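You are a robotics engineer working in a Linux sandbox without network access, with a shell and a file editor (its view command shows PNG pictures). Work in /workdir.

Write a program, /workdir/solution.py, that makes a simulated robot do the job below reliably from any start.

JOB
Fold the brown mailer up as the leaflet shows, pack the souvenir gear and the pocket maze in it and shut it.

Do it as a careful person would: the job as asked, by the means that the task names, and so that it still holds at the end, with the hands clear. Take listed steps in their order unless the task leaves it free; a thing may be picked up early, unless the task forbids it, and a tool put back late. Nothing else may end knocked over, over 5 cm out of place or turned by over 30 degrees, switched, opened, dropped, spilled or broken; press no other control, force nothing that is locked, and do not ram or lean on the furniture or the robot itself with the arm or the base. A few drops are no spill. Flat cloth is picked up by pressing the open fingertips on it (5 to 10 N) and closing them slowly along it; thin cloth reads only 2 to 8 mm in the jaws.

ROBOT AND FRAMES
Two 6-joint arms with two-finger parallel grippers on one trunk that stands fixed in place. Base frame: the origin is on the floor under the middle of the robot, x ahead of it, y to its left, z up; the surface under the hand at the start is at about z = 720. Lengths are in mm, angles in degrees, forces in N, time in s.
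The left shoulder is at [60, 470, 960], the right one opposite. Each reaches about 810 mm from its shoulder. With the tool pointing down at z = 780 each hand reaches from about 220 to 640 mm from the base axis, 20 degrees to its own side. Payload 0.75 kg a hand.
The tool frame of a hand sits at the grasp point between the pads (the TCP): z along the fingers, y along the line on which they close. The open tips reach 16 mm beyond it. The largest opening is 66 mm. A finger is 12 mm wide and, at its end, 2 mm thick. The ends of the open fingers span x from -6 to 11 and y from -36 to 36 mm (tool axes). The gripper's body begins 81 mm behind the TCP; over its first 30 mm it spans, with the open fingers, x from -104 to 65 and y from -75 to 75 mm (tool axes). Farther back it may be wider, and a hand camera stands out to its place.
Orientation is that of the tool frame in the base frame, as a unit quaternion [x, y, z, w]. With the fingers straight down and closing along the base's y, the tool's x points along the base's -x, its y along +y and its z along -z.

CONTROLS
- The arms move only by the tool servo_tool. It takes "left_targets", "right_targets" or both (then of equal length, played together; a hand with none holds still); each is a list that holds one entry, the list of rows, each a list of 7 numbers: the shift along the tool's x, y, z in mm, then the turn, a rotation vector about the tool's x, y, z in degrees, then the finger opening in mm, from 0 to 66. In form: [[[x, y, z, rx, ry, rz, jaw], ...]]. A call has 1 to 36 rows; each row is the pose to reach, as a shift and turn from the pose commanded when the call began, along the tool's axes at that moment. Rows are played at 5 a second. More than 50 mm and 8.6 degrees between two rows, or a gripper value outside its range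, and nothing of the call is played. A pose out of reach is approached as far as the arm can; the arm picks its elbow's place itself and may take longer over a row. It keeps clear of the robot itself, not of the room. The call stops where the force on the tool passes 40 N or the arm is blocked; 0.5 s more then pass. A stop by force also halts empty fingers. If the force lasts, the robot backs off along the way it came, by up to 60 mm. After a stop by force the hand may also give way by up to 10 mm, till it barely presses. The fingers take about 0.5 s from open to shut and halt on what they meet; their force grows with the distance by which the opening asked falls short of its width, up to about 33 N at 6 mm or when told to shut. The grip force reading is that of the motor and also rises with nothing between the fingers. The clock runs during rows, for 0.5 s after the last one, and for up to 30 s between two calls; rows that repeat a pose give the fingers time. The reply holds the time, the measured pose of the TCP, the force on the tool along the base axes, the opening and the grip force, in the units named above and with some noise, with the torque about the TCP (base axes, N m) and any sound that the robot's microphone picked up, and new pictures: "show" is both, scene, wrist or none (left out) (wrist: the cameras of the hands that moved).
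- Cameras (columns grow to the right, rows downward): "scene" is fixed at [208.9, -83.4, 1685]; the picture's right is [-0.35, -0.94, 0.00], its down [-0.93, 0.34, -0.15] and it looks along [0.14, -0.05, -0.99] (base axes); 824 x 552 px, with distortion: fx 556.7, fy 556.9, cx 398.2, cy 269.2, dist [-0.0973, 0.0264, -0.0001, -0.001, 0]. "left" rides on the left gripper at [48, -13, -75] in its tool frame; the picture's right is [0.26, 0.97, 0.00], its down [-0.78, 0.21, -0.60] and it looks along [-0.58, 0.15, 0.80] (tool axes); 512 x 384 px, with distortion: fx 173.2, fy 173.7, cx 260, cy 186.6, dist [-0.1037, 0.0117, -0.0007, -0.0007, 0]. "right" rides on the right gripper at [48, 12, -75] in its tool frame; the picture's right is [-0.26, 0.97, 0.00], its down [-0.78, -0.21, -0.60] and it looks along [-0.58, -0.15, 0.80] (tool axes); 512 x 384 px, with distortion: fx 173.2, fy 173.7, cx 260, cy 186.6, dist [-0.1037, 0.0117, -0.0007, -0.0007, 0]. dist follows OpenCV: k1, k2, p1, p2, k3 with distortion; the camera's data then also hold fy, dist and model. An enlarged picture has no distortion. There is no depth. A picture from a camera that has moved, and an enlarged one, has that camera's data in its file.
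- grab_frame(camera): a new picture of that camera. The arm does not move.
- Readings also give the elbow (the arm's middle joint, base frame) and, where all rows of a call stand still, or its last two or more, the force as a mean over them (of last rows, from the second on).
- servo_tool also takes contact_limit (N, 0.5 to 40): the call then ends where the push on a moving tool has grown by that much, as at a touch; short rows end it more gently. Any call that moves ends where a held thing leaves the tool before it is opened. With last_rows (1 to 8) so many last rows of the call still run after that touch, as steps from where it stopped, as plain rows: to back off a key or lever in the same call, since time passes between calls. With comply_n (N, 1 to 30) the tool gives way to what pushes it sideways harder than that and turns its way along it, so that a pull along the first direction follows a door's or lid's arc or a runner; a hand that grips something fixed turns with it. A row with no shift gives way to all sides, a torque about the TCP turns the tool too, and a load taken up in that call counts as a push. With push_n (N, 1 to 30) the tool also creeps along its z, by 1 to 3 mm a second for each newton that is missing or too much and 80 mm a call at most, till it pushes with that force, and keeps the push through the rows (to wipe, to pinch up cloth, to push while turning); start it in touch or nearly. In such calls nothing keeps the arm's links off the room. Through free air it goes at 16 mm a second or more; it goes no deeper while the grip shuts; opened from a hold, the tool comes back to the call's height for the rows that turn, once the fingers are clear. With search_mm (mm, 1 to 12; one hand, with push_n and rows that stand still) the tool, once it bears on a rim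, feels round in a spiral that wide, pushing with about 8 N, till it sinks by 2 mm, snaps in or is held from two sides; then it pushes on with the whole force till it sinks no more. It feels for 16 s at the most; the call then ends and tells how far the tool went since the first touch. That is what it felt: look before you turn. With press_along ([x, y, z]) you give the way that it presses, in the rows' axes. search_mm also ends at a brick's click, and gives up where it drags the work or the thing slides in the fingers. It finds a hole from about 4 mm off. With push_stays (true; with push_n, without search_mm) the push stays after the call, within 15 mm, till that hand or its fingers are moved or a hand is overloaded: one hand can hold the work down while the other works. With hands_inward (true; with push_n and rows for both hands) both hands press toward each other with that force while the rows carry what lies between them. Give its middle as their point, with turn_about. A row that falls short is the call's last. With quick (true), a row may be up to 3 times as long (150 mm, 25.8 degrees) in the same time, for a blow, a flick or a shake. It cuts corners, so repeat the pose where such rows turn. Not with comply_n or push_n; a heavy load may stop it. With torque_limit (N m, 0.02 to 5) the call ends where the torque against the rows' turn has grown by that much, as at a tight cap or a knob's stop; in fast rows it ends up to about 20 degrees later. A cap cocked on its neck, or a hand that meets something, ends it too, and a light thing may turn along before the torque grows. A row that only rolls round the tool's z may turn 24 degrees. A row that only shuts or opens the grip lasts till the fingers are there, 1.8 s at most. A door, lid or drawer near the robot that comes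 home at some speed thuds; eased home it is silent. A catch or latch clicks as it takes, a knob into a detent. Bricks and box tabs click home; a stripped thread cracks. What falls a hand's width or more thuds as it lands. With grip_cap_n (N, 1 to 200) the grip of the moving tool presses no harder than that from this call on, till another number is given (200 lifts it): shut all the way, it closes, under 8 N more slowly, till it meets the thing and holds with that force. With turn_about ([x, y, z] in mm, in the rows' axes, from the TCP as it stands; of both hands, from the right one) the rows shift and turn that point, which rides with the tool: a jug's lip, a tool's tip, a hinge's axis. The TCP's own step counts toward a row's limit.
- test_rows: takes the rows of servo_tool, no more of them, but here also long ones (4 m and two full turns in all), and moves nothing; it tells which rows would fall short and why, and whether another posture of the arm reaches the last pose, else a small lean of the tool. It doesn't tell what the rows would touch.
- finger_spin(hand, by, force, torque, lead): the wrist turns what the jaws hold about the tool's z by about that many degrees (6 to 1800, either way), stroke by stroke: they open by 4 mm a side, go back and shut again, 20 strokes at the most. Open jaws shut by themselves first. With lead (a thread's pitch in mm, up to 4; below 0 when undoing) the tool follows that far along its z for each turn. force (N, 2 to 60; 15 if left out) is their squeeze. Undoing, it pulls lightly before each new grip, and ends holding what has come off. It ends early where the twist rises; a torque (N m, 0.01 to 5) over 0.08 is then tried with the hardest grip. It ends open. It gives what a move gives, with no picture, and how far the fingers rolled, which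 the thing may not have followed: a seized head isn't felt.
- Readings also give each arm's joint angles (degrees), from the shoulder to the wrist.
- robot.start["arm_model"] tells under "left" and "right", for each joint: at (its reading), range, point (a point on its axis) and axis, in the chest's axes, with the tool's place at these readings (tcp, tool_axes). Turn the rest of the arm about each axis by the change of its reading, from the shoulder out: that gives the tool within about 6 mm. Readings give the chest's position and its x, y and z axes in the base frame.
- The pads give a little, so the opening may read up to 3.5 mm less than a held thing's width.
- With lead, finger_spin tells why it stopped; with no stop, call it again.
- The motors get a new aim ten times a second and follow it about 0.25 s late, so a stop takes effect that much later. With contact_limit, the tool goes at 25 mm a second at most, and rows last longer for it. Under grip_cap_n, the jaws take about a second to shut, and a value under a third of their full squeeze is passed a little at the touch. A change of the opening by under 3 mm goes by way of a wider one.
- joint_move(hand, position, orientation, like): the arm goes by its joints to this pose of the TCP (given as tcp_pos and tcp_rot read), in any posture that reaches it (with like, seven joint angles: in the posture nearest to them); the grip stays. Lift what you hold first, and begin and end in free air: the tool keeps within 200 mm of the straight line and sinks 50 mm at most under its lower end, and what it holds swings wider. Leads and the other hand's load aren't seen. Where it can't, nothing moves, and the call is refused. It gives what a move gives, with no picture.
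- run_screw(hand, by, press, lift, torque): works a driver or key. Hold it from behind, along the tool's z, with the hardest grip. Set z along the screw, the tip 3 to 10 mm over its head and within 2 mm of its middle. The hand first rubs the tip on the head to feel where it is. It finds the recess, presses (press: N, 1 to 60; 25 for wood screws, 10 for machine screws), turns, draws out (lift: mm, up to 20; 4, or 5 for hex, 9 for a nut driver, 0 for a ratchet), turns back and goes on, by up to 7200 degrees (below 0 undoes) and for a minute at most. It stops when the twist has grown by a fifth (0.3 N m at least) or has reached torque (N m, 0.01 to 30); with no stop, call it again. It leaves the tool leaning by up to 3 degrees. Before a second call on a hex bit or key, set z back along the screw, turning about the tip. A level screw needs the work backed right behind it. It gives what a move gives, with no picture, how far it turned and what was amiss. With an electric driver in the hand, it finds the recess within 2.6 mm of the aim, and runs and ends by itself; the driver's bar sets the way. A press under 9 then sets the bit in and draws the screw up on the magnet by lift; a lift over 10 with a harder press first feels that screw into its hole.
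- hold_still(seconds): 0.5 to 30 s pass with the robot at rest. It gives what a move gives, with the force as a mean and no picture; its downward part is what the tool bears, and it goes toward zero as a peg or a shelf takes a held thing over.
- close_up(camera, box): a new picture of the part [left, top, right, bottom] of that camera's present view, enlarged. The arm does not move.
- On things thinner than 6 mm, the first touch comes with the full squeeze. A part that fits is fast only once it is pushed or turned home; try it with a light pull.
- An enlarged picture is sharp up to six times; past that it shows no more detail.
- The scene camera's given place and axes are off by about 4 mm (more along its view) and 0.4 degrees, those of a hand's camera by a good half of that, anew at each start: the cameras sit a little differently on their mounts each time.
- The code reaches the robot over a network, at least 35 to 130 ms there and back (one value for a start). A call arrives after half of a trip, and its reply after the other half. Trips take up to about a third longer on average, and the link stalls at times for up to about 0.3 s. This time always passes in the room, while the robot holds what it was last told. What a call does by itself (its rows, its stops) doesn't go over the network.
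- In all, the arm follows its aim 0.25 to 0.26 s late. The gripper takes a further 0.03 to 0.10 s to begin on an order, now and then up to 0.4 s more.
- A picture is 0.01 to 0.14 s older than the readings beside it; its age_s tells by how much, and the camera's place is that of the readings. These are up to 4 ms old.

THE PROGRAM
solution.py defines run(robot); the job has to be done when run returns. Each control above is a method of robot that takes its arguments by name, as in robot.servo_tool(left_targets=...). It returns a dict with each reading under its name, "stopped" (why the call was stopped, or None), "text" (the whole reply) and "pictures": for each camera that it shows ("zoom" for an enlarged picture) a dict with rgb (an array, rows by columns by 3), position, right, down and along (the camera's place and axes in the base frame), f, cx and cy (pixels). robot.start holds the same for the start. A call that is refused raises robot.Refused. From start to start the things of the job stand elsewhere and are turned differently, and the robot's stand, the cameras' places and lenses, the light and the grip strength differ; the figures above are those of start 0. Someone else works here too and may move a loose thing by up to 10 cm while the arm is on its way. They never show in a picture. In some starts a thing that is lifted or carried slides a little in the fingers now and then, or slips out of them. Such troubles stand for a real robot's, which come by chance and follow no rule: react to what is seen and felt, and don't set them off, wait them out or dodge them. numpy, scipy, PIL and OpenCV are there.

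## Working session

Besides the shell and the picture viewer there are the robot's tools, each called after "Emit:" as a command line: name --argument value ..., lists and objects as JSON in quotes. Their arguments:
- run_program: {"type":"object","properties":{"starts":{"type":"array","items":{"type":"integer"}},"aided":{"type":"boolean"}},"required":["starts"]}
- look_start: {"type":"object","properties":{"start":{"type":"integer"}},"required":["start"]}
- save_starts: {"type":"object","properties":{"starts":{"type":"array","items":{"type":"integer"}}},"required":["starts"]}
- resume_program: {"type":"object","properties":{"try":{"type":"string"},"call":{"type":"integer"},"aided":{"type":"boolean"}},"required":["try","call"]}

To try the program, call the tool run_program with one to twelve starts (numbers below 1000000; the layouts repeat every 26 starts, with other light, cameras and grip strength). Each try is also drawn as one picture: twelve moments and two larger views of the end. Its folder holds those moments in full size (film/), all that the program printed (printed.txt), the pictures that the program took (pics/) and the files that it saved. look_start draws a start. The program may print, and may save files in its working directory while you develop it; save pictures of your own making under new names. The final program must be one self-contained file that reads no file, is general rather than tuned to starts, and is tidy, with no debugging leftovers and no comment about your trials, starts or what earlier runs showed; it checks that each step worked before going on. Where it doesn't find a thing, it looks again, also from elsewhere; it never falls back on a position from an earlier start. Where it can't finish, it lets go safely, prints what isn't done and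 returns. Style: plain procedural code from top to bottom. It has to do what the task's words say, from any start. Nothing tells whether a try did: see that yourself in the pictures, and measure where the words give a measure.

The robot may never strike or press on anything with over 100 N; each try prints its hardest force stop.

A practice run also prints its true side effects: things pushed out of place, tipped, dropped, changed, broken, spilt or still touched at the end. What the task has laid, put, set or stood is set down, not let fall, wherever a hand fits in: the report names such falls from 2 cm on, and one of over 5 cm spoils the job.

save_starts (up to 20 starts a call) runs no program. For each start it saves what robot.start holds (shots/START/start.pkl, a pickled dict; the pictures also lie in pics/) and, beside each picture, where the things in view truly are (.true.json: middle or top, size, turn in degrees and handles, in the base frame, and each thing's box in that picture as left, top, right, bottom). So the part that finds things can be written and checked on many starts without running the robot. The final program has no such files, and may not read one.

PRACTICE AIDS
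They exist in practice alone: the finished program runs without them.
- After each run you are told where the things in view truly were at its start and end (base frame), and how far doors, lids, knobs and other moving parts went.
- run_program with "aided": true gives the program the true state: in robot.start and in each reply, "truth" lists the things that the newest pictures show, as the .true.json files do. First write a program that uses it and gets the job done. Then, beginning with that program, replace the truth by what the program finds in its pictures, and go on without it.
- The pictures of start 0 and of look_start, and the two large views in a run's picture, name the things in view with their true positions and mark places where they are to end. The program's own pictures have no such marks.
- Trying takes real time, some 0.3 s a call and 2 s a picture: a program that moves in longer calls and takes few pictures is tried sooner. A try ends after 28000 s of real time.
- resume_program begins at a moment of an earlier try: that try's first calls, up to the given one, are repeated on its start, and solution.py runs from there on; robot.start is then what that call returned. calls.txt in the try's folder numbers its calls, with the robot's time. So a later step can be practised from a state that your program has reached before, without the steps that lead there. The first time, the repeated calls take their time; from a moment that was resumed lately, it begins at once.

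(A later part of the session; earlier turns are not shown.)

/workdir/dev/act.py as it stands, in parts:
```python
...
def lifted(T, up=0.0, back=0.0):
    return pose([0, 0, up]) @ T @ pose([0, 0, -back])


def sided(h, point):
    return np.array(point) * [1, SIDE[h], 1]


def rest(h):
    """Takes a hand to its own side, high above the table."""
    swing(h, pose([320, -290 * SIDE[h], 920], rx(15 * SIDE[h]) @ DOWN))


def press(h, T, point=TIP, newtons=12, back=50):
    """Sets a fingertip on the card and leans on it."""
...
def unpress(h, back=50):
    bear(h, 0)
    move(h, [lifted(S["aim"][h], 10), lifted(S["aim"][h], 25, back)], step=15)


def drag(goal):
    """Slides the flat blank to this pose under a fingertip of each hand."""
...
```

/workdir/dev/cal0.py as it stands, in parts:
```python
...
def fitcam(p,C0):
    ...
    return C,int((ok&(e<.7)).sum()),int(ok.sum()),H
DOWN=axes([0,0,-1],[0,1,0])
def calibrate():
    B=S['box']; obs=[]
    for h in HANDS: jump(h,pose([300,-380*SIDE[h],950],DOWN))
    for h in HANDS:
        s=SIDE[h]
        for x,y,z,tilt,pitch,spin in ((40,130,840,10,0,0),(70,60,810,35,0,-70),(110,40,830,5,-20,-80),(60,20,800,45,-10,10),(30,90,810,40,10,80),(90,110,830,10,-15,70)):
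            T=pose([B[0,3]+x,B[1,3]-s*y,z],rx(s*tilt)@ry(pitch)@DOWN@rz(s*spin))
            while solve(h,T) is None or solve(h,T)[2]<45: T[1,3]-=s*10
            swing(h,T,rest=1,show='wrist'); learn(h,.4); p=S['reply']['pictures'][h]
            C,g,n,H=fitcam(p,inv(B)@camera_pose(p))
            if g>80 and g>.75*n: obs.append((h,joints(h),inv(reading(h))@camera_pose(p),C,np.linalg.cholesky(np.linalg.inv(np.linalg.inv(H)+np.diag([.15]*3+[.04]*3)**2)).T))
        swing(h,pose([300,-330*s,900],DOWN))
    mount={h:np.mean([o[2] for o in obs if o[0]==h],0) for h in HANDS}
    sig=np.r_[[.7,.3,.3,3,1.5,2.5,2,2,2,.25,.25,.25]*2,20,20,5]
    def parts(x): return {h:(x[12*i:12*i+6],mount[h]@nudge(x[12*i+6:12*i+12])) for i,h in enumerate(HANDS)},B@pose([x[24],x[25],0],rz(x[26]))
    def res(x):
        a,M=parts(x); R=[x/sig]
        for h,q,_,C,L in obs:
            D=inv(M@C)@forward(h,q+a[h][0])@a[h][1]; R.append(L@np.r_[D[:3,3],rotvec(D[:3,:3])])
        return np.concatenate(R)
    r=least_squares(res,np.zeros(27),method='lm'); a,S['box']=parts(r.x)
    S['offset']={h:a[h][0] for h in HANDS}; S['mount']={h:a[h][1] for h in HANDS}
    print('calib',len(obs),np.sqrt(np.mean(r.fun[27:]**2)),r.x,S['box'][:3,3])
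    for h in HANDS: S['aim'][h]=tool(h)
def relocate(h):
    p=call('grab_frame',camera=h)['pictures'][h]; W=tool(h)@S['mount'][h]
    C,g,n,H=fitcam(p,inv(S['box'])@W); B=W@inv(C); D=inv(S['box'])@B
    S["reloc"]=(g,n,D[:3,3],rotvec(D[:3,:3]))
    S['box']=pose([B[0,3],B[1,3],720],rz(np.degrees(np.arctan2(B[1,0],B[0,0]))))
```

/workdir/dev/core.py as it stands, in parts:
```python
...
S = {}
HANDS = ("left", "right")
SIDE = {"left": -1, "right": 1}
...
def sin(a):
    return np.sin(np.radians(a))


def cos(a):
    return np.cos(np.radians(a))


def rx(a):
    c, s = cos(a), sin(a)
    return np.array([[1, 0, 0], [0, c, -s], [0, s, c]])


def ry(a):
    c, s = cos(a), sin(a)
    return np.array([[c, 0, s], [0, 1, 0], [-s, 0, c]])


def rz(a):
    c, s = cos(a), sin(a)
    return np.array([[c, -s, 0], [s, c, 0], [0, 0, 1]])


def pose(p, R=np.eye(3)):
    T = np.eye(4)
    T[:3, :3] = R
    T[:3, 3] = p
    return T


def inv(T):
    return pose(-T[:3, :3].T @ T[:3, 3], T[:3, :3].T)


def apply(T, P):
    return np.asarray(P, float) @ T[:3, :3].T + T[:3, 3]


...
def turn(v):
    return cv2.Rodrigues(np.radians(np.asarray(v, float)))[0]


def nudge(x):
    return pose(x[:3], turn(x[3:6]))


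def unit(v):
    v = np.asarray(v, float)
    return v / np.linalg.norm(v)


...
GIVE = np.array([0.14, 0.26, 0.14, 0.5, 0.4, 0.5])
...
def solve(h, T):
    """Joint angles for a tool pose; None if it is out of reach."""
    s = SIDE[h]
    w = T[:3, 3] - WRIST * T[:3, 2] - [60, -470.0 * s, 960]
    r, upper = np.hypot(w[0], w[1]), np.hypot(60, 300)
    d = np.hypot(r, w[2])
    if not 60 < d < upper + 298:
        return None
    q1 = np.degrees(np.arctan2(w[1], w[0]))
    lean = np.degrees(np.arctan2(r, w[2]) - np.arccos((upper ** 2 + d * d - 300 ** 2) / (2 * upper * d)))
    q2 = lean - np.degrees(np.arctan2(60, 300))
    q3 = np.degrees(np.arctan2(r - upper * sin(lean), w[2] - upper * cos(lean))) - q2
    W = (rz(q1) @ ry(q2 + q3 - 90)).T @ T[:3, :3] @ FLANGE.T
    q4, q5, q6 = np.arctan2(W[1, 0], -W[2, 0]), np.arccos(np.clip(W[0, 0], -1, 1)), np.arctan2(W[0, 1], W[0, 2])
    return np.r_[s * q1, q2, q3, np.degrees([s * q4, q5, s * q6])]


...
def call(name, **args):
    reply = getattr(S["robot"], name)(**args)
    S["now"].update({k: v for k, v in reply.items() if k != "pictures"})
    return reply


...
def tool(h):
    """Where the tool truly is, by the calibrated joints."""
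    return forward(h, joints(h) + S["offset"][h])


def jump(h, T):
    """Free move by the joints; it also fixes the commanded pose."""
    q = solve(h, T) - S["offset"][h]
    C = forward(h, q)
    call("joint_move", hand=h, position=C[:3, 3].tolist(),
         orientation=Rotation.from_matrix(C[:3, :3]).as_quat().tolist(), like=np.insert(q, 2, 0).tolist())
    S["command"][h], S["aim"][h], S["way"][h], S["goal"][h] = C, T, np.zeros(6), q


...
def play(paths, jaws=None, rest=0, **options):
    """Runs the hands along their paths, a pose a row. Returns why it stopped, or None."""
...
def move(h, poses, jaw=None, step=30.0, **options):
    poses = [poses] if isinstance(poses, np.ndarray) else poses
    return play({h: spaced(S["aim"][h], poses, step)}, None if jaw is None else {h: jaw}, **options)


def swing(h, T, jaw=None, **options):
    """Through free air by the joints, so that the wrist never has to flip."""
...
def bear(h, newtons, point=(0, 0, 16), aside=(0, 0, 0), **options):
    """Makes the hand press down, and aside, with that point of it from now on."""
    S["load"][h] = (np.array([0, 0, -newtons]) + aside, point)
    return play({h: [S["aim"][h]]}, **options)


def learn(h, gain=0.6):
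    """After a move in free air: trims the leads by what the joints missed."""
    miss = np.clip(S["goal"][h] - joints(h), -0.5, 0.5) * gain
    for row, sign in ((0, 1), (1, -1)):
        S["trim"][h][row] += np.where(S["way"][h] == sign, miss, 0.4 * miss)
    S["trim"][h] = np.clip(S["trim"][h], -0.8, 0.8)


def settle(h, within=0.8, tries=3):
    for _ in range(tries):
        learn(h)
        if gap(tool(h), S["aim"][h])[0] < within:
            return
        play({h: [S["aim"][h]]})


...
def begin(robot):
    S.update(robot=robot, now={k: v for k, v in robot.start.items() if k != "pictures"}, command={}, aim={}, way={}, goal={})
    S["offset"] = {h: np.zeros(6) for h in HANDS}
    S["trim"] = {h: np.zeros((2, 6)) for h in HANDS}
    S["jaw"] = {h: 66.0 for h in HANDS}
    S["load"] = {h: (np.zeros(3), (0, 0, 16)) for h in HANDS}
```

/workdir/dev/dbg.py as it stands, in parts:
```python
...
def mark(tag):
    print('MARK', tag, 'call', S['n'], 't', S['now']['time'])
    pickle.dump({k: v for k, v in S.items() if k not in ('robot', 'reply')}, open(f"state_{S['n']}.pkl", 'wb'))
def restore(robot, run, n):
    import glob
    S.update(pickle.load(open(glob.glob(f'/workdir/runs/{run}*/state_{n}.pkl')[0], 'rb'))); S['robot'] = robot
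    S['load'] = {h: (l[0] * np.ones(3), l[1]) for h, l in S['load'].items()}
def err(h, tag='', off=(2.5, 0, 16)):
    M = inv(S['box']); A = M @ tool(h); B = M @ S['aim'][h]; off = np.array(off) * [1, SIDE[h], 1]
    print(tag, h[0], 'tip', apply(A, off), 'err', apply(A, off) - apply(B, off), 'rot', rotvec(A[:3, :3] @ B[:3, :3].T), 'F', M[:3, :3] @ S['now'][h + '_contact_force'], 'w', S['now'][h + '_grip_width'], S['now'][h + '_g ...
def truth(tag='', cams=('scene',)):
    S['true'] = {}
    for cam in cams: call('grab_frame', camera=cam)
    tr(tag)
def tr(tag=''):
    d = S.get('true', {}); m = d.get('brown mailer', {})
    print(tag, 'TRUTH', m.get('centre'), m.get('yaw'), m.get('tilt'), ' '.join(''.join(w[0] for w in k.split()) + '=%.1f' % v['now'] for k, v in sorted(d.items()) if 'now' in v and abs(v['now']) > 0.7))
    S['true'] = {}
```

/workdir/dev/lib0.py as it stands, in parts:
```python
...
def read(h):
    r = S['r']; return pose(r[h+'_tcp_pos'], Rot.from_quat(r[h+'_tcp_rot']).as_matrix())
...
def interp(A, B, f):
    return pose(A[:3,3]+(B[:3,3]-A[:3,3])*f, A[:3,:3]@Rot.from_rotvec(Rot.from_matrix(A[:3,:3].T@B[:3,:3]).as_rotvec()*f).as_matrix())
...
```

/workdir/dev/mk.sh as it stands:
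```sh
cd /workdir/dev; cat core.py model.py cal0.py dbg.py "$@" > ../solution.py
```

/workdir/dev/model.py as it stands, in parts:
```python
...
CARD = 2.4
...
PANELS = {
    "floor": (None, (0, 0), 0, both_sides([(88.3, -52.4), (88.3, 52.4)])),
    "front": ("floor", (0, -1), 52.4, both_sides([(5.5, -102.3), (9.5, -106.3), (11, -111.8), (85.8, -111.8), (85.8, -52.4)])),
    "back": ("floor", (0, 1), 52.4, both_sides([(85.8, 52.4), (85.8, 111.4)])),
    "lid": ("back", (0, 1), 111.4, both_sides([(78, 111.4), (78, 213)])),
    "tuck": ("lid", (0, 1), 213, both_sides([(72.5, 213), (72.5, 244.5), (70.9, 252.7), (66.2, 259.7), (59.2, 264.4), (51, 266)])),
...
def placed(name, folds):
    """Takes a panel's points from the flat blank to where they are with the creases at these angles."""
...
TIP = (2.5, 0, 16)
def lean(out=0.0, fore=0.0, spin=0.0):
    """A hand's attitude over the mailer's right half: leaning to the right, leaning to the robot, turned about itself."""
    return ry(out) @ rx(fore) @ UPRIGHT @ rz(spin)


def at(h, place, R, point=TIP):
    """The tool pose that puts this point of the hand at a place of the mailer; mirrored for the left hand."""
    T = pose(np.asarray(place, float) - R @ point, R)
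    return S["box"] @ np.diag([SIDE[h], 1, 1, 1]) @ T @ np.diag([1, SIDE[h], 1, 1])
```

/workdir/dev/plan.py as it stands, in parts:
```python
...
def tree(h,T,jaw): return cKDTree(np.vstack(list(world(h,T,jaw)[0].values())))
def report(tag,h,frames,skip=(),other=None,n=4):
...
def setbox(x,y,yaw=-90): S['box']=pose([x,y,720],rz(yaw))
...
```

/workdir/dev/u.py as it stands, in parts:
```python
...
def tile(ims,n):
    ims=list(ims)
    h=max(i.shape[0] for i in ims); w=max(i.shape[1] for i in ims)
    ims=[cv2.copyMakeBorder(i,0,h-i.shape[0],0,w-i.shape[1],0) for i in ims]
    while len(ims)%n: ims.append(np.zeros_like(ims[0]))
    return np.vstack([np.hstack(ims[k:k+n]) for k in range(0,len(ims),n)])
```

```bash
cd /workdir/dev; cat > e13.py <<'E'
def fork(h,a,u,r,tilt,under,jaw=66):
    return at(h,apply(placed('back',{'back':a}),[u,52.4+r,-under]),rx(a*.5)@lean(tilt,0,0),(2.5,-jaw/2,16))
def run(robot):
    restore(robot,'028',71)
    try:
        h='left'
        move(h,lifted(S['aim'][h],50),jaw=66)
        swing(h,lifted(fork(h,0,150,108,57,-5),90))
        press('right',at('right',[68,-34,CARD],lean(45,5,0)))
        move(h,fork(h,0,150,108,57,-15)); settle(h)
        move(h,fork(h,0,140,108,57,-5),step=4); err(h,'low',(2.5,-33,16))
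        move(h,fork(h,0,110,108,57,-5),step=6,show='wrist'); tr('in')
        move(h,[fork(h,8,90,105,60,4),fork(h,16,72,100,65,0)],step=6,show='wrist'); tr('16')
        for a0,a1 in ((16,60),(60,92),(92,112)):
            move(h,[fork(h,a,72,100,np.interp(a,[16,45],[65,83]),0) for a in np.arange(a0+4,a1+1,4)],show='both'); tr(a1); err('right')
        move(h,[fork(h,a,72,100,83,0) for a in np.arange(108,70,-4)],show='both'); tr('back')
        move(h,lifted(S['aim'][h],0,80)); truth('after',('scene','left')); mark('back up')
    except Failed as e: print(e)
E
sh mk.sh act.py e13.py
```

```text
(no output)
```

Emit:
resume_program --try "028_start23" --call 71 --aided true

```text
start 23: the program ran to its end; ended at 178 s after 19 calls; force stops 0; side effects: mailer is still touched; picture: runs/029_start23/film.png
truly, at the start (base frame, mm): brown mailer middle [297.0, -27.0, 721.0], turned -95.0 degrees; souvenir gear middle [378.0, -250.0, 728.0], turned -75.0 degrees; brown mailer inside top [301.0, -27.0, 723.0], turned -95.0 degrees; pocket maze middle [591.0, -198.0, 728.0], turned 14.0 degrees; brown mailer left outer wall middle [308.0, 91.0, 721.0], turned to -0.0 degrees (shut 90.0, open 0.0); brown mailer left back ear middle [387.0, 73.0, 721.0], turned to 0.0 degrees (shut 90.0, open 0.0); brown mailer left wall top middle [311.0, 123.0, 721.0], turned to 0.0 degrees (shut 90.0, open 0.0); brown mailer left inner wall middle [314.0, 156.0, 721.0], turned to 0.0 degrees (shut 90.0, open 0.0); brown mailer back wall middle [379.0, -34.0, 721.0], turned to -0.0 degrees (shut 90.0, open 0.0); brown mailer left front ear middle [227.0, 88.0, 721.0], turned to -0.0 degrees (shut 90.0, open 0.0); brown mailer left lid wing middle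 [468.0, 56.0, 721.0], turned to 0.0 degrees (shut 90.0, open 0.0); brown mailer front wall middle [216.0, -19.0, 721.0], turned to 0.0 degrees (shut 90.0, open 0.0); brown mailer lid middle [459.0, -42.0, 721.0], turned to -0.0 degrees (shut 90.0, open 0.0); brown mailer right lid wing middle [450.0, -140.0, 721.0], turned to 0.0 degrees (shut 90.0, open 0.0); brown mailer right back ear middle [367.0, -142.0, 721.0], turned to 0.0 degrees (shut 90.0, open 0.0); brown mailer right inner wall middle [280.0, -209.0, 721.0], turned to 0.0 degrees (shut 90.0, open 0.0)
truly, at the end (base frame, mm): brown mailer middle [293.0, 34.0, 721.0], turned -90.0 degrees; souvenir gear middle [378.0, -250.0, 728.0], turned -75.0 degrees; brown mailer inside top [297.0, 34.0, 723.0], turned -90.0 degrees; pocket maze middle [591.0, -198.0, 728.0], turned 14.0 degrees; brown mailer right outer wall middle [293.0, -84.0, 722.0], turned to 0.1 degrees (shut 90.0, open 0.0); brown mailer right front ear middle [212.0, -74.0, 722.0], turned to 0.0 degrees (shut 90.0, open 0.0); brown mailer right wall top middle [292.0, -117.0, 722.0], turned to 0.4 degrees (shut 90.0, open 0.0); brown mailer front wall middle [211.0, 34.0, 722.0], turned to 0.2 degrees (shut 90.0, open 0.0); brown mailer right inner wall middle [292.0, -149.0, 722.0], turned to -0.0 degrees (shut 90.0, open 0.0); brown mailer right back ear middle [373.0, -75.0, 722.0], turned to 0.1 degrees (shut 90.0, open 0.0); brown mailer back wall middle [375.0, 33.0, 722.0], turned to -0.0 degrees (shut 90.0, open 0.0); brown mailer left back ear middle [374.0, 141.0, 722.0], turned to 0.0 degrees (shut 90.0, open 0.0); brown mailer left wall top middle [294.0, 185.0, 722.0], turned to 0.3 degrees (shut 90.0, open 0.0); brown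 mailer left inner wall middle [294.0, 217.0, 722.0], turned to -0.0 degrees (shut 90.0, open 0.0); brown mailer left outer wall middle [294.0, 152.0, 722.0], turned to 0.0 degrees (shut 90.0, open 0.0); brown mailer left lid wing middle [456.0, 131.0, 722.0], turned to -0.2 degrees (shut 90.0, open 0.0)
truly, parts that move: brown mailer left outer wall turns from 90 (shut) to 0 (open) degrees: -0 at the start, -0 to 0.2 on the way, 0 at the end; brown mailer left back ear turns from 90 (shut) to 0 (open) degrees: 0 at the start, 0 to 1.6 on the way, 0 at the end; brown mailer left wall top turns from 90 (shut) to 0 (open) degrees: 0 at the start, 0 to 0.3 on the way, 0.3 at the end; brown mailer left inner wall turns from 90 (shut) to 0 (open) degrees: 0 at the start, 0 to 0 on the way, -0 at the end; brown mailer back wall turns from 90 (shut) to 0 (open) degrees: -0 at the start, -0 to 14.4 on the way, -0 at the end; brown mailer left front ear turns from 90 (shut) to 0 (open) degrees: -0 at the start, -0 to 0.5 on the way, 0.4 at the end; brown mailer left lid wing turns from 90 (shut) to 0 (open) degrees: 0 at the start, -0.2 to 0.1 on the way, -0.2 at the end; brown mailer front wall turns from 90 (shut) to 0 (open) degrees: 0 at the start, 0 to 0.2 on the way, 0.2 at the end
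low l tip [-140.2  159.3    4.7] err [-0.2 -1.1 -0.3] rot [-0.1 -0.   0.1] F [-3.3 -6.1  5. ] w 64.9 0.1
in TRUTH [293.0, 33.0, 721.0] -90.0 0 
16 TRUTH [293.0, 33.0, 721.0] -90.0 0 
60 TRUTH [293.0, 33.0, 721.0] -90.0 0 
 r tip [ 65.9 -34.8   2.2] err [-2.1 -0.8 -0.2] rot [-0.2  0.3 -0.3] F [ 4.7 -1.3 16.6] w 0.0 16.2
92 TRUTH [293.0, 34.0, 721.0] -90.0 0 
 r tip [ 65.9 -34.6   2.2] err [-2.1 -0.6 -0.2] rot [-0.2  0.3 -0.3] F [ 3.8 -2.2 15.4] w 0.0 16.0
112 TRUTH [293.0, 34.0, 721.0] -90.0 0 
 r tip [ 65.9 -34.6   2.2] err [-2.1 -0.6 -0.2] rot [-0.2  0.3 -0.3] F [ 4.7 -2.1 15.8] w 0.0 16.2
back TRUTH [293.0, 34.0, 721.0] -90.0 0 
after TRUTH [293.0, 34.0, 721.0] -90.0 0 
MARK back up call 90 t 177.9
```

```bash
cd /workdir/dev; cat > e12.py <<'E'
def run(robot):
    restore(robot,'022',39)
    h='left'
    def slide(tag,w,jaw=0):
        out=[]
        for d in (20,-20,20,0):
            move(h,at(h,[60,d,w],lean(0,0,0),pt),step=4,rest=1); A=inv(S['box'])@tool(h)
            out.append('v%.1f F%s'%(apply(A,sided(h,pt))[1],S['box'][:3,:3].T@S['now'][h+'_contact_force']))
        print(tag,' '.join(out))
    pt=TIP
    swing(h,at(h,[60,0,60],lean()),jaw=0); move(h,at(h,[60,0,10],lean())); slide('air',10)
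    move(h,at(h,[60,0,2.4],lean()),step=3); bear(h,12); slide('alone 12',2.4); truth()
    unpress(h)
    press('right',at('right',[75,0,CARD],lean(40,0,0)),newtons=28)
    press(h,at(h,[60,0,CARD],lean()),newtons=6); slide('held 6',2.4); truth(); err('right')
    bear(h,10); slide('held 10',2.4); truth(); err('right')
    unpress(h); unpress('right')
E
sh mk.sh act.py e12.py
```

```text
(no output)
```

Emit:
resume_program --try "022_start23" --call 39 --aided true

```text
start 23: the program ran to its end; ended at 153 s after 38 calls; force stops 0; side effects: none; picture: runs/030_start23/film.png
truly, at the start (base frame, mm): brown mailer middle [297.0, -27.0, 721.0], turned -95.0 degrees; souvenir gear middle [378.0, -250.0, 728.0], turned -75.0 degrees; brown mailer inside top [301.0, -27.0, 723.0], turned -95.0 degrees; pocket maze middle [591.0, -198.0, 728.0], turned 14.0 degrees; brown mailer left outer wall middle [308.0, 91.0, 721.0], turned to -0.0 degrees (shut 90.0, open 0.0); brown mailer left back ear middle [387.0, 73.0, 721.0], turned to 0.0 degrees (shut 90.0, open 0.0); brown mailer left wall top middle [311.0, 123.0, 721.0], turned to 0.0 degrees (shut 90.0, open 0.0); brown mailer left inner wall middle [314.0, 156.0, 721.0], turned to 0.0 degrees (shut 90.0, open 0.0); brown mailer back wall middle [379.0, -34.0, 721.0], turned to -0.0 degrees (shut 90.0, open 0.0); brown mailer left front ear middle [227.0, 88.0, 721.0], turned to -0.0 degrees (shut 90.0, open 0.0); brown mailer left lid wing middle [468.0, 56.0, 721.0], turned to 0.0 degrees (shut 90.0, open 0.0); brown mailer front wall middle [216.0, -19.0, 721.0], turned to 0.0 degrees (shut 90.0, open 0.0); brown mailer lid middle [459.0, -42.0, 721.0], turned to -0.0 degrees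 (shut 90.0, open 0.0); brown mailer right lid wing middle [450.0, -140.0, 721.0], turned to 0.0 degrees (shut 90.0, open 0.0); brown mailer right back ear middle [367.0, -142.0, 721.0], turned to 0.0 degrees (shut 90.0, open 0.0); brown mailer right inner wall middle [280.0, -209.0, 721.0], turned to 0.0 degrees (shut 90.0, open 0.0)
truly, at the end (base frame, mm): brown mailer middle [312.0, 27.0, 721.0], turned -94.0 degrees; souvenir gear middle [378.0, -250.0, 728.0], turned -75.0 degrees; brown mailer inside top [316.0, 27.0, 723.0], turned -94.0 degrees; pocket maze middle [591.0, -198.0, 728.0], turned 14.0 degrees; brown mailer right outer wall middle [305.0, -91.0, 722.0], turned to 0.1 degrees (shut 90.0, open 0.0); brown mailer right wall top middle [303.0, -123.0, 722.0], turned to 0.2 degrees (shut 90.0, open 0.0); brown mailer right inner wall middle [301.0, -156.0, 722.0], turned to -0.0 degrees (shut 90.0, open 0.0); brown mailer right front ear middle [225.0, -75.0, 722.0], turned to 0.0 degrees (shut 90.0, open 0.0); brown mailer left outer wall middle [319.0, 145.0, 722.0], turned to 0.2 degrees (shut 90.0, open 0.0); brown mailer right back ear middle [386.0, -86.0, 722.0], turned to 0.5 degrees (shut 90.0, open 0.0); brown mailer left front ear middle [238.0, 140.0, 722.0], turned to 0.2 degrees (shut 90.0, open 0.0); brown mailer left wall top middle [322.0, 178.0, 722.0], turned to 0.3 degrees (shut 90.0, open 0.0); brown mailer front wall middle [231.0, 32.0, 722.0], turned to 0.2 degrees (shut 90.0, open 0.0); brown mailer left back ear middle [399.0, 130.0, 722.0], turned to 0.3 degrees (shut 90.0, open 0.0); brown mailer back wall middle [394.0, 22.0, 721.0], turned to -0.0 degrees (shut 90.0, open 0.0); brown mailer left inner wall middle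 [324.0, 210.0, 722.0], turned to -0.0 degrees (shut 90.0, open 0.0)
truly, parts that move: brown mailer left outer wall turns from 90 (shut) to 0 (open) degrees: -0 at the start, -0 to 0.3 on the way, 0.2 at the end; brown mailer left back ear turns from 90 (shut) to 0 (open) degrees: 0 at the start, 0 to 0.3 on the way, 0.3 at the end; brown mailer left wall top turns from 90 (shut) to 0 (open) degrees: 0 at the start, 0 to 0.3 on the way, 0.3 at the end; brown mailer left inner wall turns from 90 (shut) to 0 (open) degrees: 0 at the start, 0 to 0 on the way, -0 at the end; brown mailer back wall turns from 90 (shut) to 0 (open) degrees: -0 at the start, -0 to -0 on the way, -0 at the end; brown mailer left front ear turns from 90 (shut) to 0 (open) degrees: -0 at the start, -0 to 0.2 on the way, 0.2 at the end; brown mailer left lid wing turns from 90 (shut) to 0 (open) degrees: 0 at the start, 0 to 0 on the way, 0 at the end; brown mailer front wall turns from 90 (shut) to 0 (open) degrees: 0 at the start, 0 to 0.2 on the way, 0.2 at the end
air v19.2 F[-7.2 -5.8  2.3] v-20.4 F[ 7.   5.4 -5.1] v19.9 F[-6.5 -5.4  2.8] v0.2 F[ 8.   5.4 -4.5]
alone 12 v10.2 F[ -6.9 -11.1  19.1] v-14.7 F[5.8 8.3 5. ] v9.6 F[ -6.4 -11.6  18. ] v4.5 F[6.7 8.7 4.8]
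 TRUTH [308.0, 28.0, 721.0] -91.0 0 
held 6 v9.7 F[ -9.7 -14.2  14. ] v-14.9 F[6.9 7.5 0.4] v10.7 F[ -7.5 -13.6  13.4] v4.7 F[5.8 7.9 0.7]
 TRUTH [309.0, 28.0, 721.0] -92.0 0 
 r tip [73.   0.1  1.9] err [-2.   0.1 -0.5] rot [-0.7  0.3 -0.3] F [ 7.5 -2.5 33.5] w 0.0 15.9
held 10 v5.2 F[-13.4 -18.6  22.4] v-11.8 F[5.3 9.8 3.9] v4.5 F[-11.7 -19.2  22.9] v4.0 F[8.8 7.5 2.4]
 TRUTH [312.0, 27.0, 721.0] -94.0 0 
 r tip [72.8  1.   1.8] err [-2.2  1.  -0.6] rot [-0.7  0.4 -0.4] F [ 7.5 -2.2 33.3] w 0.0 14.8
```

```bash
cd /workdir/dev
cat >> act.py <<'E'


def pry(h, pivot, way, span, roll, fore=0.0):
    """Lifts a flat flap: one fingertip holds the card down beside the crease, the other grips the flap's edge, and the hand rolls."""
    spin = 0 if way[0] else 90 * way[1]
    R0 = lean(0, fore, spin)
    side = np.sign(R0[:2, 1] @ way)
    wide = min(66.0, span + 6)

    def rolled(angle, jaw, height=CARD):
        return at(h, [*pivot, height], turn([way[1] * angle, -way[0] * angle, 0]) @ R0, (2.5 + 6 * np.sign(fore), -side * jaw / 2, 16))

    first = -np.degrees(CARD / wide) - 0.2
    swing(h, rolled(first, wide, 100), jaw=wide)
    move(h, rolled(first, wide, 45), rest=1)
    learn(h)
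    relocate(h)
    move(h, rolled(first, wide, 9), step=12)
    settle(h)
    move(h, rolled(first, wide), step=3)
    tip = sided(h, (2.5, -side * wide / 2, 16))
    bear(h, 14, tip)
    move(h, rolled(first, span), jaw=span - 11, grip_cap_n=18, rest=3)
    st(h, 'shut')
    bear(h, 22, tip, -3 * S["box"][:3, :2] @ [way[0] * SIDE[h], way[1]])
    play({h: [rolled(a, span - 2) for a in np.r_[np.arange(first, 1, 0.6), np.arange(1.5, roll + 0.1, 1.5)]]}, show='wrist')
    st(h, 'rolled')
    held = S["now"][h + "_grip_width"] > span - 8.5
    play({h: [rolled(a, span - 2) for a in np.arange(roll - 3, roll - 16, -3)]})
    bear(h, 8, tip)
    move(h, rolled(roll - 15, span + 4), jaw=span + 4, grip_cap_n=200, rest=1)
    bear(h, 0)
    move(h, [lifted(S["aim"][h], 0, 15), lifted(S["aim"][h], 70, 15)], step=12)
    return held
E
cat >> dbg.py <<'E'
def st(h, tag):
    tr('%s j%.1f g%.1f F%s' % (tag, S['now'][h + '_grip_width'], S['now'][h + '_grip_force'], S['box'][:3, :3].T @ S['now'][h + '_contact_force']))
E
cat > e13.py <<'E'
def fork(h,a,u,r,tilt,under,jaw=66):
    return at(h,apply(placed('back',{'back':a}),[u,52.4+r,-under]),rx(a*.5)@lean(tilt,0,0),(2.5,-jaw/2,16))
def run(robot):
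    restore(robot,'022',39)
    try:
        h='left'
        drag(pose([297,95,720],rz(-90))); rest('right')
        print(pry(h,(72,173),(1,0),55,33)); truth('after',('scene',h)); mark('wing')
        swing(h,lifted(fork(h,0,150,118,57,-5),90),jaw=66)
        press('right',at('right',[68,-34,CARD],lean(45,5,0)),newtons=24)
        move(h,fork(h,0,145,118,57,-15)); settle(h)
        move(h,fork(h,0,136,118,57,-3.5),step=4); err(h,'low',(2.5,-33,16))
        move(h,fork(h,0,100,118,57,-3.5),step=6,show='wrist'); tr('in')
        move(h,[fork(h,6,92,115,60,-2),fork(h,12,82,112,62,1),fork(h,20,72,110,66,1)],step=6,show='wrist'); tr('20')
        for a0,a1 in ((20,60),(60,92),(92,112)):
            move(h,[fork(h,a,72,110,np.interp(a,[20,45],[66,83]),0) for a in np.arange(a0+4,a1+1,4)],show='both'); tr(a1); err('right')
        move(h,[fork(h,a,72,110,83,0) for a in np.arange(108,70,-4)],show='both'); tr('back')
        move(h,lifted(S['aim'][h],0,80)); truth('after',('scene','left')); mark('back up')
    except Failed as e: print(e)
E
sh mk.sh act.py e13.py
```

```text
(no output)
```

Emit:
resume_program --try "022_start23" --call 39 --aided true

```text
start 23: the program ran to its end; ended at 162 s after 49 calls; force stops 0; side effects: mailer is still touched; mailer left dust is still touched; picture: runs/031_start23/film.png
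truly, at the start (base frame, mm): brown mailer middle [297.0, -27.0, 721.0], turned -95.0 degrees; souvenir gear middle [378.0, -250.0, 728.0], turned -75.0 degrees; brown mailer inside top [301.0, -27.0, 723.0], turned -95.0 degrees; pocket maze middle [591.0, -198.0, 728.0], turned 14.0 degrees; brown mailer left outer wall middle [308.0, 91.0, 721.0], turned to -0.0 degrees (shut 90.0, open 0.0); brown mailer left back ear middle [387.0, 73.0, 721.0], turned to 0.0 degrees (shut 90.0, open 0.0); brown mailer left wall top middle [311.0, 123.0, 721.0], turned to 0.0 degrees (shut 90.0, open 0.0); brown mailer left inner wall middle [314.0, 156.0, 721.0], turned to 0.0 degrees (shut 90.0, open 0.0); brown mailer back wall middle [379.0, -34.0, 721.0], turned to -0.0 degrees (shut 90.0, open 0.0); brown mailer left front ear middle [227.0, 88.0, 721.0], turned to -0.0 degrees (shut 90.0, open 0.0); brown mailer left lid wing middle [468.0, 56.0, 721.0], turned to 0.0 degrees (shut 90.0, open 0.0); brown mailer front wall middle [216.0, -19.0, 721.0], turned to 0.0 degrees (shut 90.0, open 0.0); brown mailer lid middle [459.0, -42.0, 721.0], turned to -0.0 degrees (shut 90.0, open 0.0); brown mailer right lid wing middle [450.0, -140.0, 721.0], turned to 0.0 degrees (shut 90.0, open 0.0); brown mailer right back ear middle [367.0, -142.0, 721.0], turned to 0.0 degrees (shut 90.0, open 0.0); brown mailer right inner wall middle [280.0, -209.0, 721.0], turned to 0.0 degrees (shut 90.0, open 0.0)
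truly, at the end (base frame, mm): brown mailer middle [303.0, 93.0, 722.0], turned -92.0 degrees; souvenir gear middle [378.0, -250.0, 728.0], turned -75.0 degrees; brown mailer inside top [307.0, 93.0, 723.0], turned -92.0 degrees; brown mailer left lid wing middle [342.0, 190.0, 830.0], turned to 16.2 degrees (shut 90.0, open 0.0); brown mailer right outer wall middle [299.0, -24.0, 722.0], turned to 0.5 degrees (shut 90.0, open 0.0); brown mailer right front ear middle [218.0, -11.0, 722.0], turned to 0.1 degrees (shut 90.0, open 0.0); brown mailer right wall top middle [297.0, -57.0, 722.0], turned to 0.7 degrees (shut 90.0, open 0.0); brown mailer right back ear middle [350.0, -16.0, 750.0], turned to 0.2 degrees (shut 90.0, open 0.0); brown mailer front wall middle [222.0, 97.0, 722.0], turned to 1.0 degrees (shut 90.0, open 0.0); brown mailer lid middle [344.0, 92.0, 831.0], turned to 6.6 degrees (shut 90.0, open 0.0); brown mailer tuck flap middle [331.0, 92.0, 906.0], turned to 0.4 degrees (shut 90.0, open 0.0); brown mailer right inner wall middle [296.0, -90.0, 723.0], turned to -0.0 degrees (shut 90.0, open 0.0); brown mailer back wall middle [354.0, 91.0, 751.0], turned to 93.0 degrees (shut 90.0, open 0.0); brown mailer left back ear middle [358.0, 199.0, 750.0], turned to 0.3 degrees (shut 90.0, open 0.0); brown mailer right lid wing middle [340.0, -7.0, 831.0], turned to 0.1 degrees (shut 90.0, open 0.0); brown mailer left outer wall middle [308.0, 211.0, 722.0], turned to 0.1 degrees (shut 90.0, open 0.0)
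truly, parts that move: brown mailer left outer wall turns from 90 (shut) to 0 (open) degrees: -0 at the start, -0.1 to 0.1 on the way, 0.1 at the end; brown mailer left back ear turns from 90 (shut) to 0 (open) degrees: 0 at the start, 0 to 0.4 on the way, 0.3 at the end; brown mailer left wall top turns from 90 (shut) to 0 (open) degrees: 0 at the start, 0 to 0.5 on the way, 0.4 at the end; brown mailer left inner wall turns from 90 (shut) to 0 (open) degrees: 0 at the start, 0 to 0 on the way, -0 at the end; brown mailer back wall turns from 90 (shut) to 0 (open) degrees: -0 at the start, -0.1 to 93 on the way, 93 at the end; brown mailer left front ear turns from 90 (shut) to 0 (open) degrees: -0 at the start, -0 to 0.1 on the way, 0.1 at the end; brown mailer left lid wing turns from 90 (shut) to 0 (open) degrees: 0 at the start, 0 to 37.1 on the way, 16.2 at the end; brown mailer front wall turns from 90 (shut) to 0 (open) degrees: 0 at the start, 0 to 1 on the way, 1 at the end
shut j49.9 g12.6 F[-5.9 -5.6 15.7] TRUTH [300.0, 96.0, 722.0] -89.0 0 llw=1.4 rwt=0.8
rolled j47.4 g7.7 F[-10.5  -8.7  21.3] TRUTH [300.0, 96.0, 722.0] -89.0 0 llw=37.0
True
after TRUTH [300.0, 93.0, 722.0] -90.0 0 llw=14.8
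MARK wing call 74 t 135.9
low l tip [-136.8  169.7    3. ] err [-0.8 -0.7 -0.5] rot [-0.3  0.4  0. ] F [-2.9 -6.3  4.9] w 66.0 0.0
in TRUTH [300.0, 95.0, 721.0] -90.0 0 llw=18.3
20 TRUTH [303.0, 94.0, 722.0] -92.0 0 bw=14.3 llw=26.2 l=6.4
60 TRUTH [304.0, 93.0, 722.0] -93.0 1 bw=59.2 fw=1.0 llw=20.5 l=6.8
 r tip [ 66.1 -33.4   2.3] err [-1.9  0.6 -0.1] rot [-0.5  0.6 -0.4] F [ 8.9 -2.5 29.5] w 0.1 15.6
92 TRUTH [303.0, 93.0, 722.0] -92.0 0 bw=92.9 fw=1.0 llw=16.2 l=6.6
 r tip [ 66.  -33.4   2.2] err [-2.   0.6 -0.2] rot [-0.5  0.6 -0.4] F [ 5.6 -2.  26.3] w 0.1 15.4
a pose is out of the left hand's reach
```

```bash
cd /workdir/dev; cat > p2.py <<'E'
from plan import *
def fork(a,u,r,tilt,gapw,b,jaw=66,yaw=0):
    F=placed('back',{'back':a})
    return at('left',apply(F,[u,52.4+r,-gapw]),rz(yaw)@rx(b)@lean(tilt,0,0),(2.5,-jaw/2,16))
for x,y in ((297,70),(297,95)):
    setbox(x,y); print('box',x,y)
    report(' wingpry','left',[(at('left',[70,173,2.4],ry(-a)@lean(0,0,0),(2.5,28,16)),56,{'left wing':a}) for a in (0,20,33)],skip=('wing','lid'))
    H=at('right',[68,-34,2.4],lean(45,5,0)); t=tree('right',H,0)
    for f,tilt,yaw in ((.5,83,0),(.4,83,0),(.4,83,15),(.4,75,15),(.5,83,15),(.5,83,25)):
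        report(f' fork {f} {tilt} {yaw}','left',[(fork(a,72,110,tilt,0,a*f,yaw=yaw),66,{'back':a,'lid':7,'left wing':16}) for a in (80,112)],skip=('lid',),other=t,n=6)
E
python3 p2.py
```

```text
box 297 70
 wingpry q2 -6; stretch 7; q5max 23; rail-lid 52; | q3 [76. 35.] q4 [  0. -23.] q5min 55.0 q6 [36. 47.]
 fork 0.5 83 0 tip-left wing 0; tip-tuck 14; q6 19; rail-platform 29; q3 30; finger-left back ear 31; | q3 [130. 142.] q4 [116. 126.] q5min 78.0 q6 [-118. -146.]
 fork 0.4 83 0 tip-left wing 0; tip-tuck 1; finger-tuck 23; q3 31; finger-left back ear 32; q6 32; | q3 [129. 141.] q4 [114. 124.] q5min 77.0 q6 [-108. -133.]
 fork 0.4 83 15 tip-left wing 0; tip-tuck 5; finger-left back ear 30; finger-back 37; q5max 38; q3 41; | q3 [117. 131.] q4 [ 95. 102.] q5min 81.0 q6 [ -98. -124.]
 fork 0.4 75 15 tip-left wing 0; tip-tuck 2; finger-tuck 22; q3 36; finger-left back ear 37; q6 40; | q3 [122. 136.] q4 [ 98. 109.] q5min 73.0 q6 [ -98. -125.]
 fork 0.5 83 15 tip-left wing 1; tip-tuck 17; q6 27; finger-left back ear 27; finger-back 34; q5max 37; | q3 [119. 132.] q4 [ 96. 104.] q5min 82.0 q6 [-108. -138.]
 fork 0.5 83 25 tip-left wing 1; tip-tuck 20; finger-left back ear 26; finger-back 33; q6 34; q5max 35; | q3 [110. 125.] q4 [86. 91.] q5min 86.0 q6 [-102. -131.]
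box 297 95
 wingpry q2 7; stretch 20; q5max 29; rail-lid 52; | q3 [81. 48.] q4 [  0. -23.] q5min 52.0 q6 [34. 48.]
 fork 0.5 83 0 stretch -244; tip-left wing 0; tip-tuck 14; q6 17; rail-platform 29; finger-left back ear 31; | q3 [ 132. -216.] q4 [112. 121.] q5min 80.0 q6 [-118. -148.]
 fork 0.4 83 0 tip-left wing 0; tip-tuck 1; finger-tuck 23; q3 29; q6 31; finger-left back ear 32; | q3 [131. 143.] q4 [110. 119.] q5min 79.0 q6 [-109. -134.]
 fork 0.4 83 15 tip-left wing 0; tip-tuck 5; finger-left back ear 30; finger-back 37; q5max 37; q3 39; | q3 [119. 133.] q4 [92. 98.] q5min 83.0 q6 [-100. -125.]
 fork 0.4 75 15 tip-left wing 0; tip-tuck 2; finger-tuck 22; q3 34; finger-left back ear 37; q6 39; | q3 [124. 138.] q4 [ 94. 105.] q5min 74.0 q6 [ -99. -126.]
 fork 0.5 83 15 tip-left wing 1; tip-tuck 17; q6 26; finger-left back ear 27; finger-back 34; q5max 36; | q3 [120. 134.] q4 [93. 99.] q5min 83.0 q6 [-109. -139.]
 fork 0.5 83 25 tip-left wing 1; tip-tuck 20; finger-left back ear 26; q6 32; finger-back 33; q5max 33; | q3 [112. 126.] q4 [83. 87.] q5min 87.0 q6 [-104. -133.]
```

```bash
cd /workdir/dev; python3 - <<'E'
s=open('core.py').read()
s=s.replace("    q3 = np.degrees(np.arctan2(r - upper * sin(lean), w[2] - upper * cos(lean))) - q2","    q3 = (np.degrees(np.arctan2(r - upper * sin(lean), w[2] - upper * cos(lean))) - q2) % 360")
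open('core.py','w').write(s)
E
cat > see.py <<'E'


# ---------------------------------------------------------------- seeing the mailer

def edge_samples(outline):
    """Points along a panel's outline, each with the way the edge runs and the way out of the panel."""
    corners = np.array(outline, float)
    hand = np.sign(cv2.contourArea(corners.astype(np.float32), oriented=True))
    rows = []
    for a, b in zip(corners, np.roll(corners, -1, 0)):
        n = int(np.linalg.norm(b - a) / 4)
        way = unit(b - a)
        rows += [[[*(a + (b - a) * (i + 0.5) / n), 0], [*way, 0], [hand * way[1], -hand * way[0], 0]] for i in range(n)]
    return np.array(rows)


def stencil(outline):
    mask = np.zeros((600, 600), np.uint8)
    return cv2.fillPoly(mask, [np.round((np.array(outline) + 300) * 16).astype(np.int32)], 1, shift=4) > 0


EDGES = {name: edge_samples(panel[3]) for name, panel in PANELS.items()}
STENCILS = {name: stencil(panel[3]) for name, panel in PANELS.items()}


def camera_pose(picture):
    return pose(picture["position"], np.stack([picture["right"], picture["down"], picture["along"]], 1))


def project(view, C, P):
    d = (P - C[:3, 3]) @ C[:3, :3]
    x, y = d[..., 0] / np.maximum(d[..., 2], 1e-3), d[..., 1] / np.maximum(d[..., 2], 1e-3)
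    k1, k2, p1, p2, k3 = view["dist"]
    r = np.minimum(x * x + y * y, 7)
    g = 1 + k1 * r + k2 * r * r + k3 * r ** 3
    x, y = x * g + 2 * p1 * x * y + p2 * (r + 2 * x * x), y * g + p1 * (r + 2 * y * y) + 2 * p2 * x * y
    return np.clip(np.stack([view["cx"] + view["f"] * x, view["cy"] + view["fy"] * y], -1), -9999, 9999)


def sample(image, at_pixels):
    pixels = at_pixels.astype(np.float32)
    return cv2.remap(image, pixels[..., 0], pixels[..., 1], cv2.INTER_LINEAR, borderValue=(np.nan,) * 4)


def viewed(picture, C):
    """A picture with its camera's place and with how much each pixel looks like card."""
    view = {"f": picture["f"], "fy": picture.get("fy", picture["f"]), "cx": picture["cx"], "cy": picture["cy"],
            "dist": picture.get("dist", [0] * 5), "rgb": picture["rgb"], "C": C}
    rgb = picture["rgb"].astype(np.float32)
    light = cv2.blur(rgb.mean(2), (5, 5))
    dark = light < 0.27 * np.percentile(light, 85)
    ratio = ((rgb[..., 0] + 5) / (rgb[..., 2] + 5))[~dark]
    grey = np.clip(np.median(ratio[ratio < np.percentile(ratio, 3) + 0.2]), 0.85, 1.15)
    hidden = cv2.dilate(cv2.erode(dark.astype(np.uint8), np.ones((3, 3))), np.ones((11, 11))) > 0
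    tan = rgb[..., 0] - grey * rgb[..., 2]
    view["tan"] = np.where(hidden, np.nan, cv2.GaussianBlur(tan, (0, 0), 0.7))
    view["card"] = np.where(hidden, np.nan, cv2.GaussianBlur(np.clip(tan / (light + 20), 0, 0.25) * 4, (0, 0), 1.5))
    return view


def covered(eye, points, frames):
    """Whether the rays from the eye through these points meet one of the panels."""
    hit = np.zeros(len(points), bool)
    for name, F in frames.items():
        start, ways = apply(inv(F), eye), (points - eye) @ F[:3, :3]
        far = (CARD / 2 - start[2]) / np.where(ways[:, 2] == 0, 1e-9, ways[:, 2])
        cells = np.clip(np.round(start[:2] + far[:, None] * ways[:, :2] + 300), 0, 599).astype(int)
        hit |= (far > 0) & STENCILS[name][cells[:, 1], cells[:, 0]]
    return hit


def frames_of(box, folds):
    return {name: box @ placed(name, folds) for name in PANELS}


def silhouette(view, C, frames):
    """The samples of the mailer's outline in a view: their panels' points, and in the room a step of one pixel outward."""
    eye, own, places, steps = C[:3, 3], {}, [], []
    for name, F in frames.items():
        own[name] = EDGES[name][:, 0] + [0, 0, CARD * (apply(inv(F), eye)[2] > CARD / 2)]
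        P = apply(F, own[name])
        across = np.cross(EDGES[name][:, 1] @ F[:3, :3].T, P - eye)
        across /= np.linalg.norm(across, axis=1)[:, None]
        outward = (across * (EDGES[name][:, 2] @ F[:3, :3].T)).sum(1)
        places.append(P)
        steps.append(across * (np.sign(outward) * (np.abs(outward) > 0.15) * np.abs((P - eye) @ C[:3, 2]) / view["f"])[:, None])
    places, steps = np.vstack(places), np.vstack(steps)
    pixels = project(view, C, places)
    keep = steps.any(1) & (pixels > 4).all(1) & (pixels < np.array(view["tan"].shape[::-1]) - 5).all(1)
    for n in (3, 7):
        keep[keep] = ~covered(eye, (places + n * steps)[keep], frames)
    split = np.split(keep, np.cumsum([len(p) for p in own.values()])[:-1])
    return {name: own[name][k] for name, k in zip(own, split)}, places[keep], steps[keep]


def fit(views, box, folds, doubt, slack=(0.6, 0.25), radii=(10, 7, 5, 3, 2, 2)):
    """Lays the model's outline on the card's edges in the views.

    doubt tells how far the place, the turn and each named crease may be off, slack the same for the cameras.
    Returns the box's pose, the folds, the cameras, the share of the outline that was found, and the information matrix.
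    """
    names = [name for name in doubt if name in PANELS]
    sigma = np.r_[doubt["place"], doubt["place"], doubt["turn"], [doubt[name] for name in names], np.tile(np.repeat(slack, 3), len(views))]

    def state(x):
        cameras = [view["C"] @ nudge(c) for view, c in zip(views, x[3 + len(names):].reshape(-1, 6))]
        return box @ pose([x[0], x[1], 0], rz(x[2])), {**folds, **{n: folds.get(n, 0) + d for n, d in zip(names, x[3:])}}, cameras

    def pixels(x, owns):
        B, angles, cameras = state(x)
        frames = frames_of(B, angles)
        return np.vstack([project(view, C, np.vstack([apply(frames[name], P) for name, P in own.items()]))
                          for view, C, own in zip(views, cameras, owns)])

    x = np.zeros(len(sigma))
    for radius in radii:
        B, angles, cameras = state(x)
        owns, normals, profiles = [], [], []
        along = np.arange(-radius, radius + 0.01, 0.25)
        for view, C in zip(views, cameras):
            own, places, steps = silhouette(view, C, frames_of(B, angles))
            owns.append(own)
            if len(places):
                uv = project(view, C, places)
                way = project(view, C, places + steps) - uv
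                normals.append(way / np.linalg.norm(way, axis=1)[:, None])
                line = uv[:, None] + normals[-1][:, None] * along[:, None]
                profiles.append(sample(view["tan"], line - 0.6 * normals[-1][:, None]) - sample(view["tan"], line + 0.6 * normals[-1][:, None]))
        if not profiles:
            return box, folds, cameras, 0.0, None
        normal, profile = np.vstack(normals), np.vstack(profiles)
        clear = np.isfinite(profile[:, np.abs(along) <= 2]).all(1)
        profile = np.nan_to_num(profile)
        best = (profile * (1 - 0.4 * (along / radius) ** 2)).argmax(1)
        found = clear & (profile.max(1) > 4) & (best > 0) & (best < len(along) - 1)
        here = pixels(x, owns)
        J = np.stack([((pixels(x + 0.01 * e, owns) - here) * normal).sum(1) / 0.01 for e in np.eye(len(x))], 1)
        step = np.zeros(len(x))
        for spread in (radius, radius / 2, radius / 3, radius / 4, radius / 4):
            weight = found / (1 + ((along[best] - J @ step) / spread) ** 2) / 0.7 ** 2
            H = (J.T * weight) @ J + np.diag(sigma ** -2.0)
            step = np.linalg.solve(H, (J.T * weight) @ along[best] - x / sigma ** 2)
        x += step
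    good = found & (np.abs(along[best] - J @ step) < 1.0)
    return *state(x), good.sum() / max(clear.sum(), 40), H


def snapshot(h):
    """A view from the hand's camera."""
    return viewed(call("grab_frame", camera=h)["pictures"][h], tool(h) @ S["mount"][h])


def relocate(h, **doubt):
    box, folds, _, share, _ = fit([snapshot(h)], S["box"], S["folds"], {"place": 8, "turn": 3, **doubt})
    dbg_fit(h, box, folds, share, doubt)
    if share > 0.5:
        S["box"], S["folds"] = box, folds
    return share > 0.5
E
python3 - <<'E'
s=open('/workdir/dev/cal0.py').read()
s=s[s.index("DOWN=axes"):s.index("def relocate")]
s=s.replace("""            C,g,n,H=fitcam(p,inv(B)@camera_pose(p))
            if g>80 and g>.75*n: obs""","""            view=viewed(p,camera_pose(p)); view['C']=aimed(view,B)
            _,_,(C,),share,H=fit([view],B,{},{'place':1e-3,'turn':1e-3},(15,5),(8,6,4,3,2,2)); C=inv(B)@C; print(round(share,2),end=' ')
            if share>.7: H=H[3:,3:]
            if share>.7: obs""")
s='''
def aimed(view,B):
    _,P,steps=silhouette(view,view['C'],frames_of(B,{})); tries=[view['C']@nudge([0,0,0,a,b,c]) for a in range(-7,8) for b in range(-7,8) for c in range(-4,5,2)]
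    both=np.stack([P-3*steps,P+3*steps])
    return max(tries,key=lambda C:np.nansum(-np.diff(sample(view['card'],project(view,C,both)),axis=0)))
'''+s
open('/workdir/dev/cal1.py','w').write(s)
E
sed -i 's/^    S\["jaw"\] = {h: 66.0 for h in HANDS}/    S["folds"] = {}\n&/' core.py
cat >> dbg.py <<'E'
def dbg_fit(h, box, folds, share, doubt):
    D = inv(S['box']) @ box
    print('  fit', h, '%.2f' % share, box[:2, 3], '%.1f' % np.degrees(np.arctan2(box[1, 0], box[0, 0])), 'moved', D[:2, 3], ' '.join(''.join(w[0] for w in k.split()) + '=%.1f' % folds[k] for k in doubt if k in PANELS))
E
echo 'cd /workdir/dev; cat core.py model.py see.py cal1.py dbg.py act.py "$@" > ../solution.py' > mk.sh
cat > e13.py <<'E'
def fork(h,a,u,r,tilt,under,jaw=66):
    return at(h,apply(placed('back',{'back':a}),[u,52.4+r,-under]),rx(a*.5)@lean(tilt,0,0),(2.5,-jaw/2,16))
def raise_back():
    h='left'
    swing(h,lifted(fork(h,0,150,118,57,-5),90),jaw=66)
    press('right',at('right',[68,-34,CARD],lean(45,5,0)),newtons=24)
    move(h,fork(h,0,145,118,57,-15)); settle(h)
    move(h,[fork(h,0,136,118,57,-3.5),fork(h,0,100,118,57,-3.5),fork(h,6,92,115,60,-2),fork(h,12,82,112,62,1),fork(h,20,72,110,66,1)],step=6)
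    move(h,[fork(h,a,72,110,np.interp(a,[20,45],[66,83]),0) for a in np.arange(24,109,4)],show='both'); tr('top')
    move(h,[fork(h,a,72,110,83,0) for a in np.arange(104,70,-4)])
    move(h,lifted(S['aim'][h],0,100)); unpress('right'); truth('after',('scene','left'))
    S['folds']['back']=90
def run(robot):
    begin(robot); S['n']=0
    m=[t for t in robot.start['truth'] if t['name']=='brown mailer'][0]
    S['box']=pose([*m['centre'][:2],720],rz(m['yaw']))
    try:
        calibrate(); h='left'
        drag(pose([297,110,720],rz(-90))); rest('right')
        print(pry(h,(69,173),(1,0),58,33)); truth('after',('scene',h)); S['folds']['left wing']=15
        raise_back(); rest('left'); rest('right'); mark('back up')
        for h in HANDS:
            swing(h,at(h,[190,-20,130],lean(25,0,-60)),jaw=66,rest=1); relocate(h,back=10,lid=3); rest(h)
    except Failed as e: print(e)
E
python3 - <<'E'
s=open('/workdir/dev/act.py').read()
a=s.index('    bear(h, 14, tip)'); b=s.index("    st(h, 'rolled')")
s=s[:a]+'''    bear(h, 22, tip)
    move(h, rolled(first, span), jaw=span - 15, grip_cap_n=7, rest=3)
    st(h, 'shut')
    bear(h, 24, tip, -3 * S["box"][:3, :2] @ [way[0] * SIDE[h], way[1]])
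    move(h, rolled(first + 0.7, span), grip_cap_n=13, rest=1)
    st(h, 'firm')
    play({h: [rolled(a, span - 2) for a in np.r_[np.arange(first + 1.3, 1, 0.6), np.arange(1.5, roll + 0.1, 1.5)]]}, show='wrist')
'''+s[b:]
s=s.replace("> span - 8.5","> span - 11").replace("wide = min(66.0, span + 6)","wide = min(66.0, span + 5)")
open('/workdir/dev/act.py','w').write(s)
E
sh mk.sh e13.py
```

```text
(no output)
```

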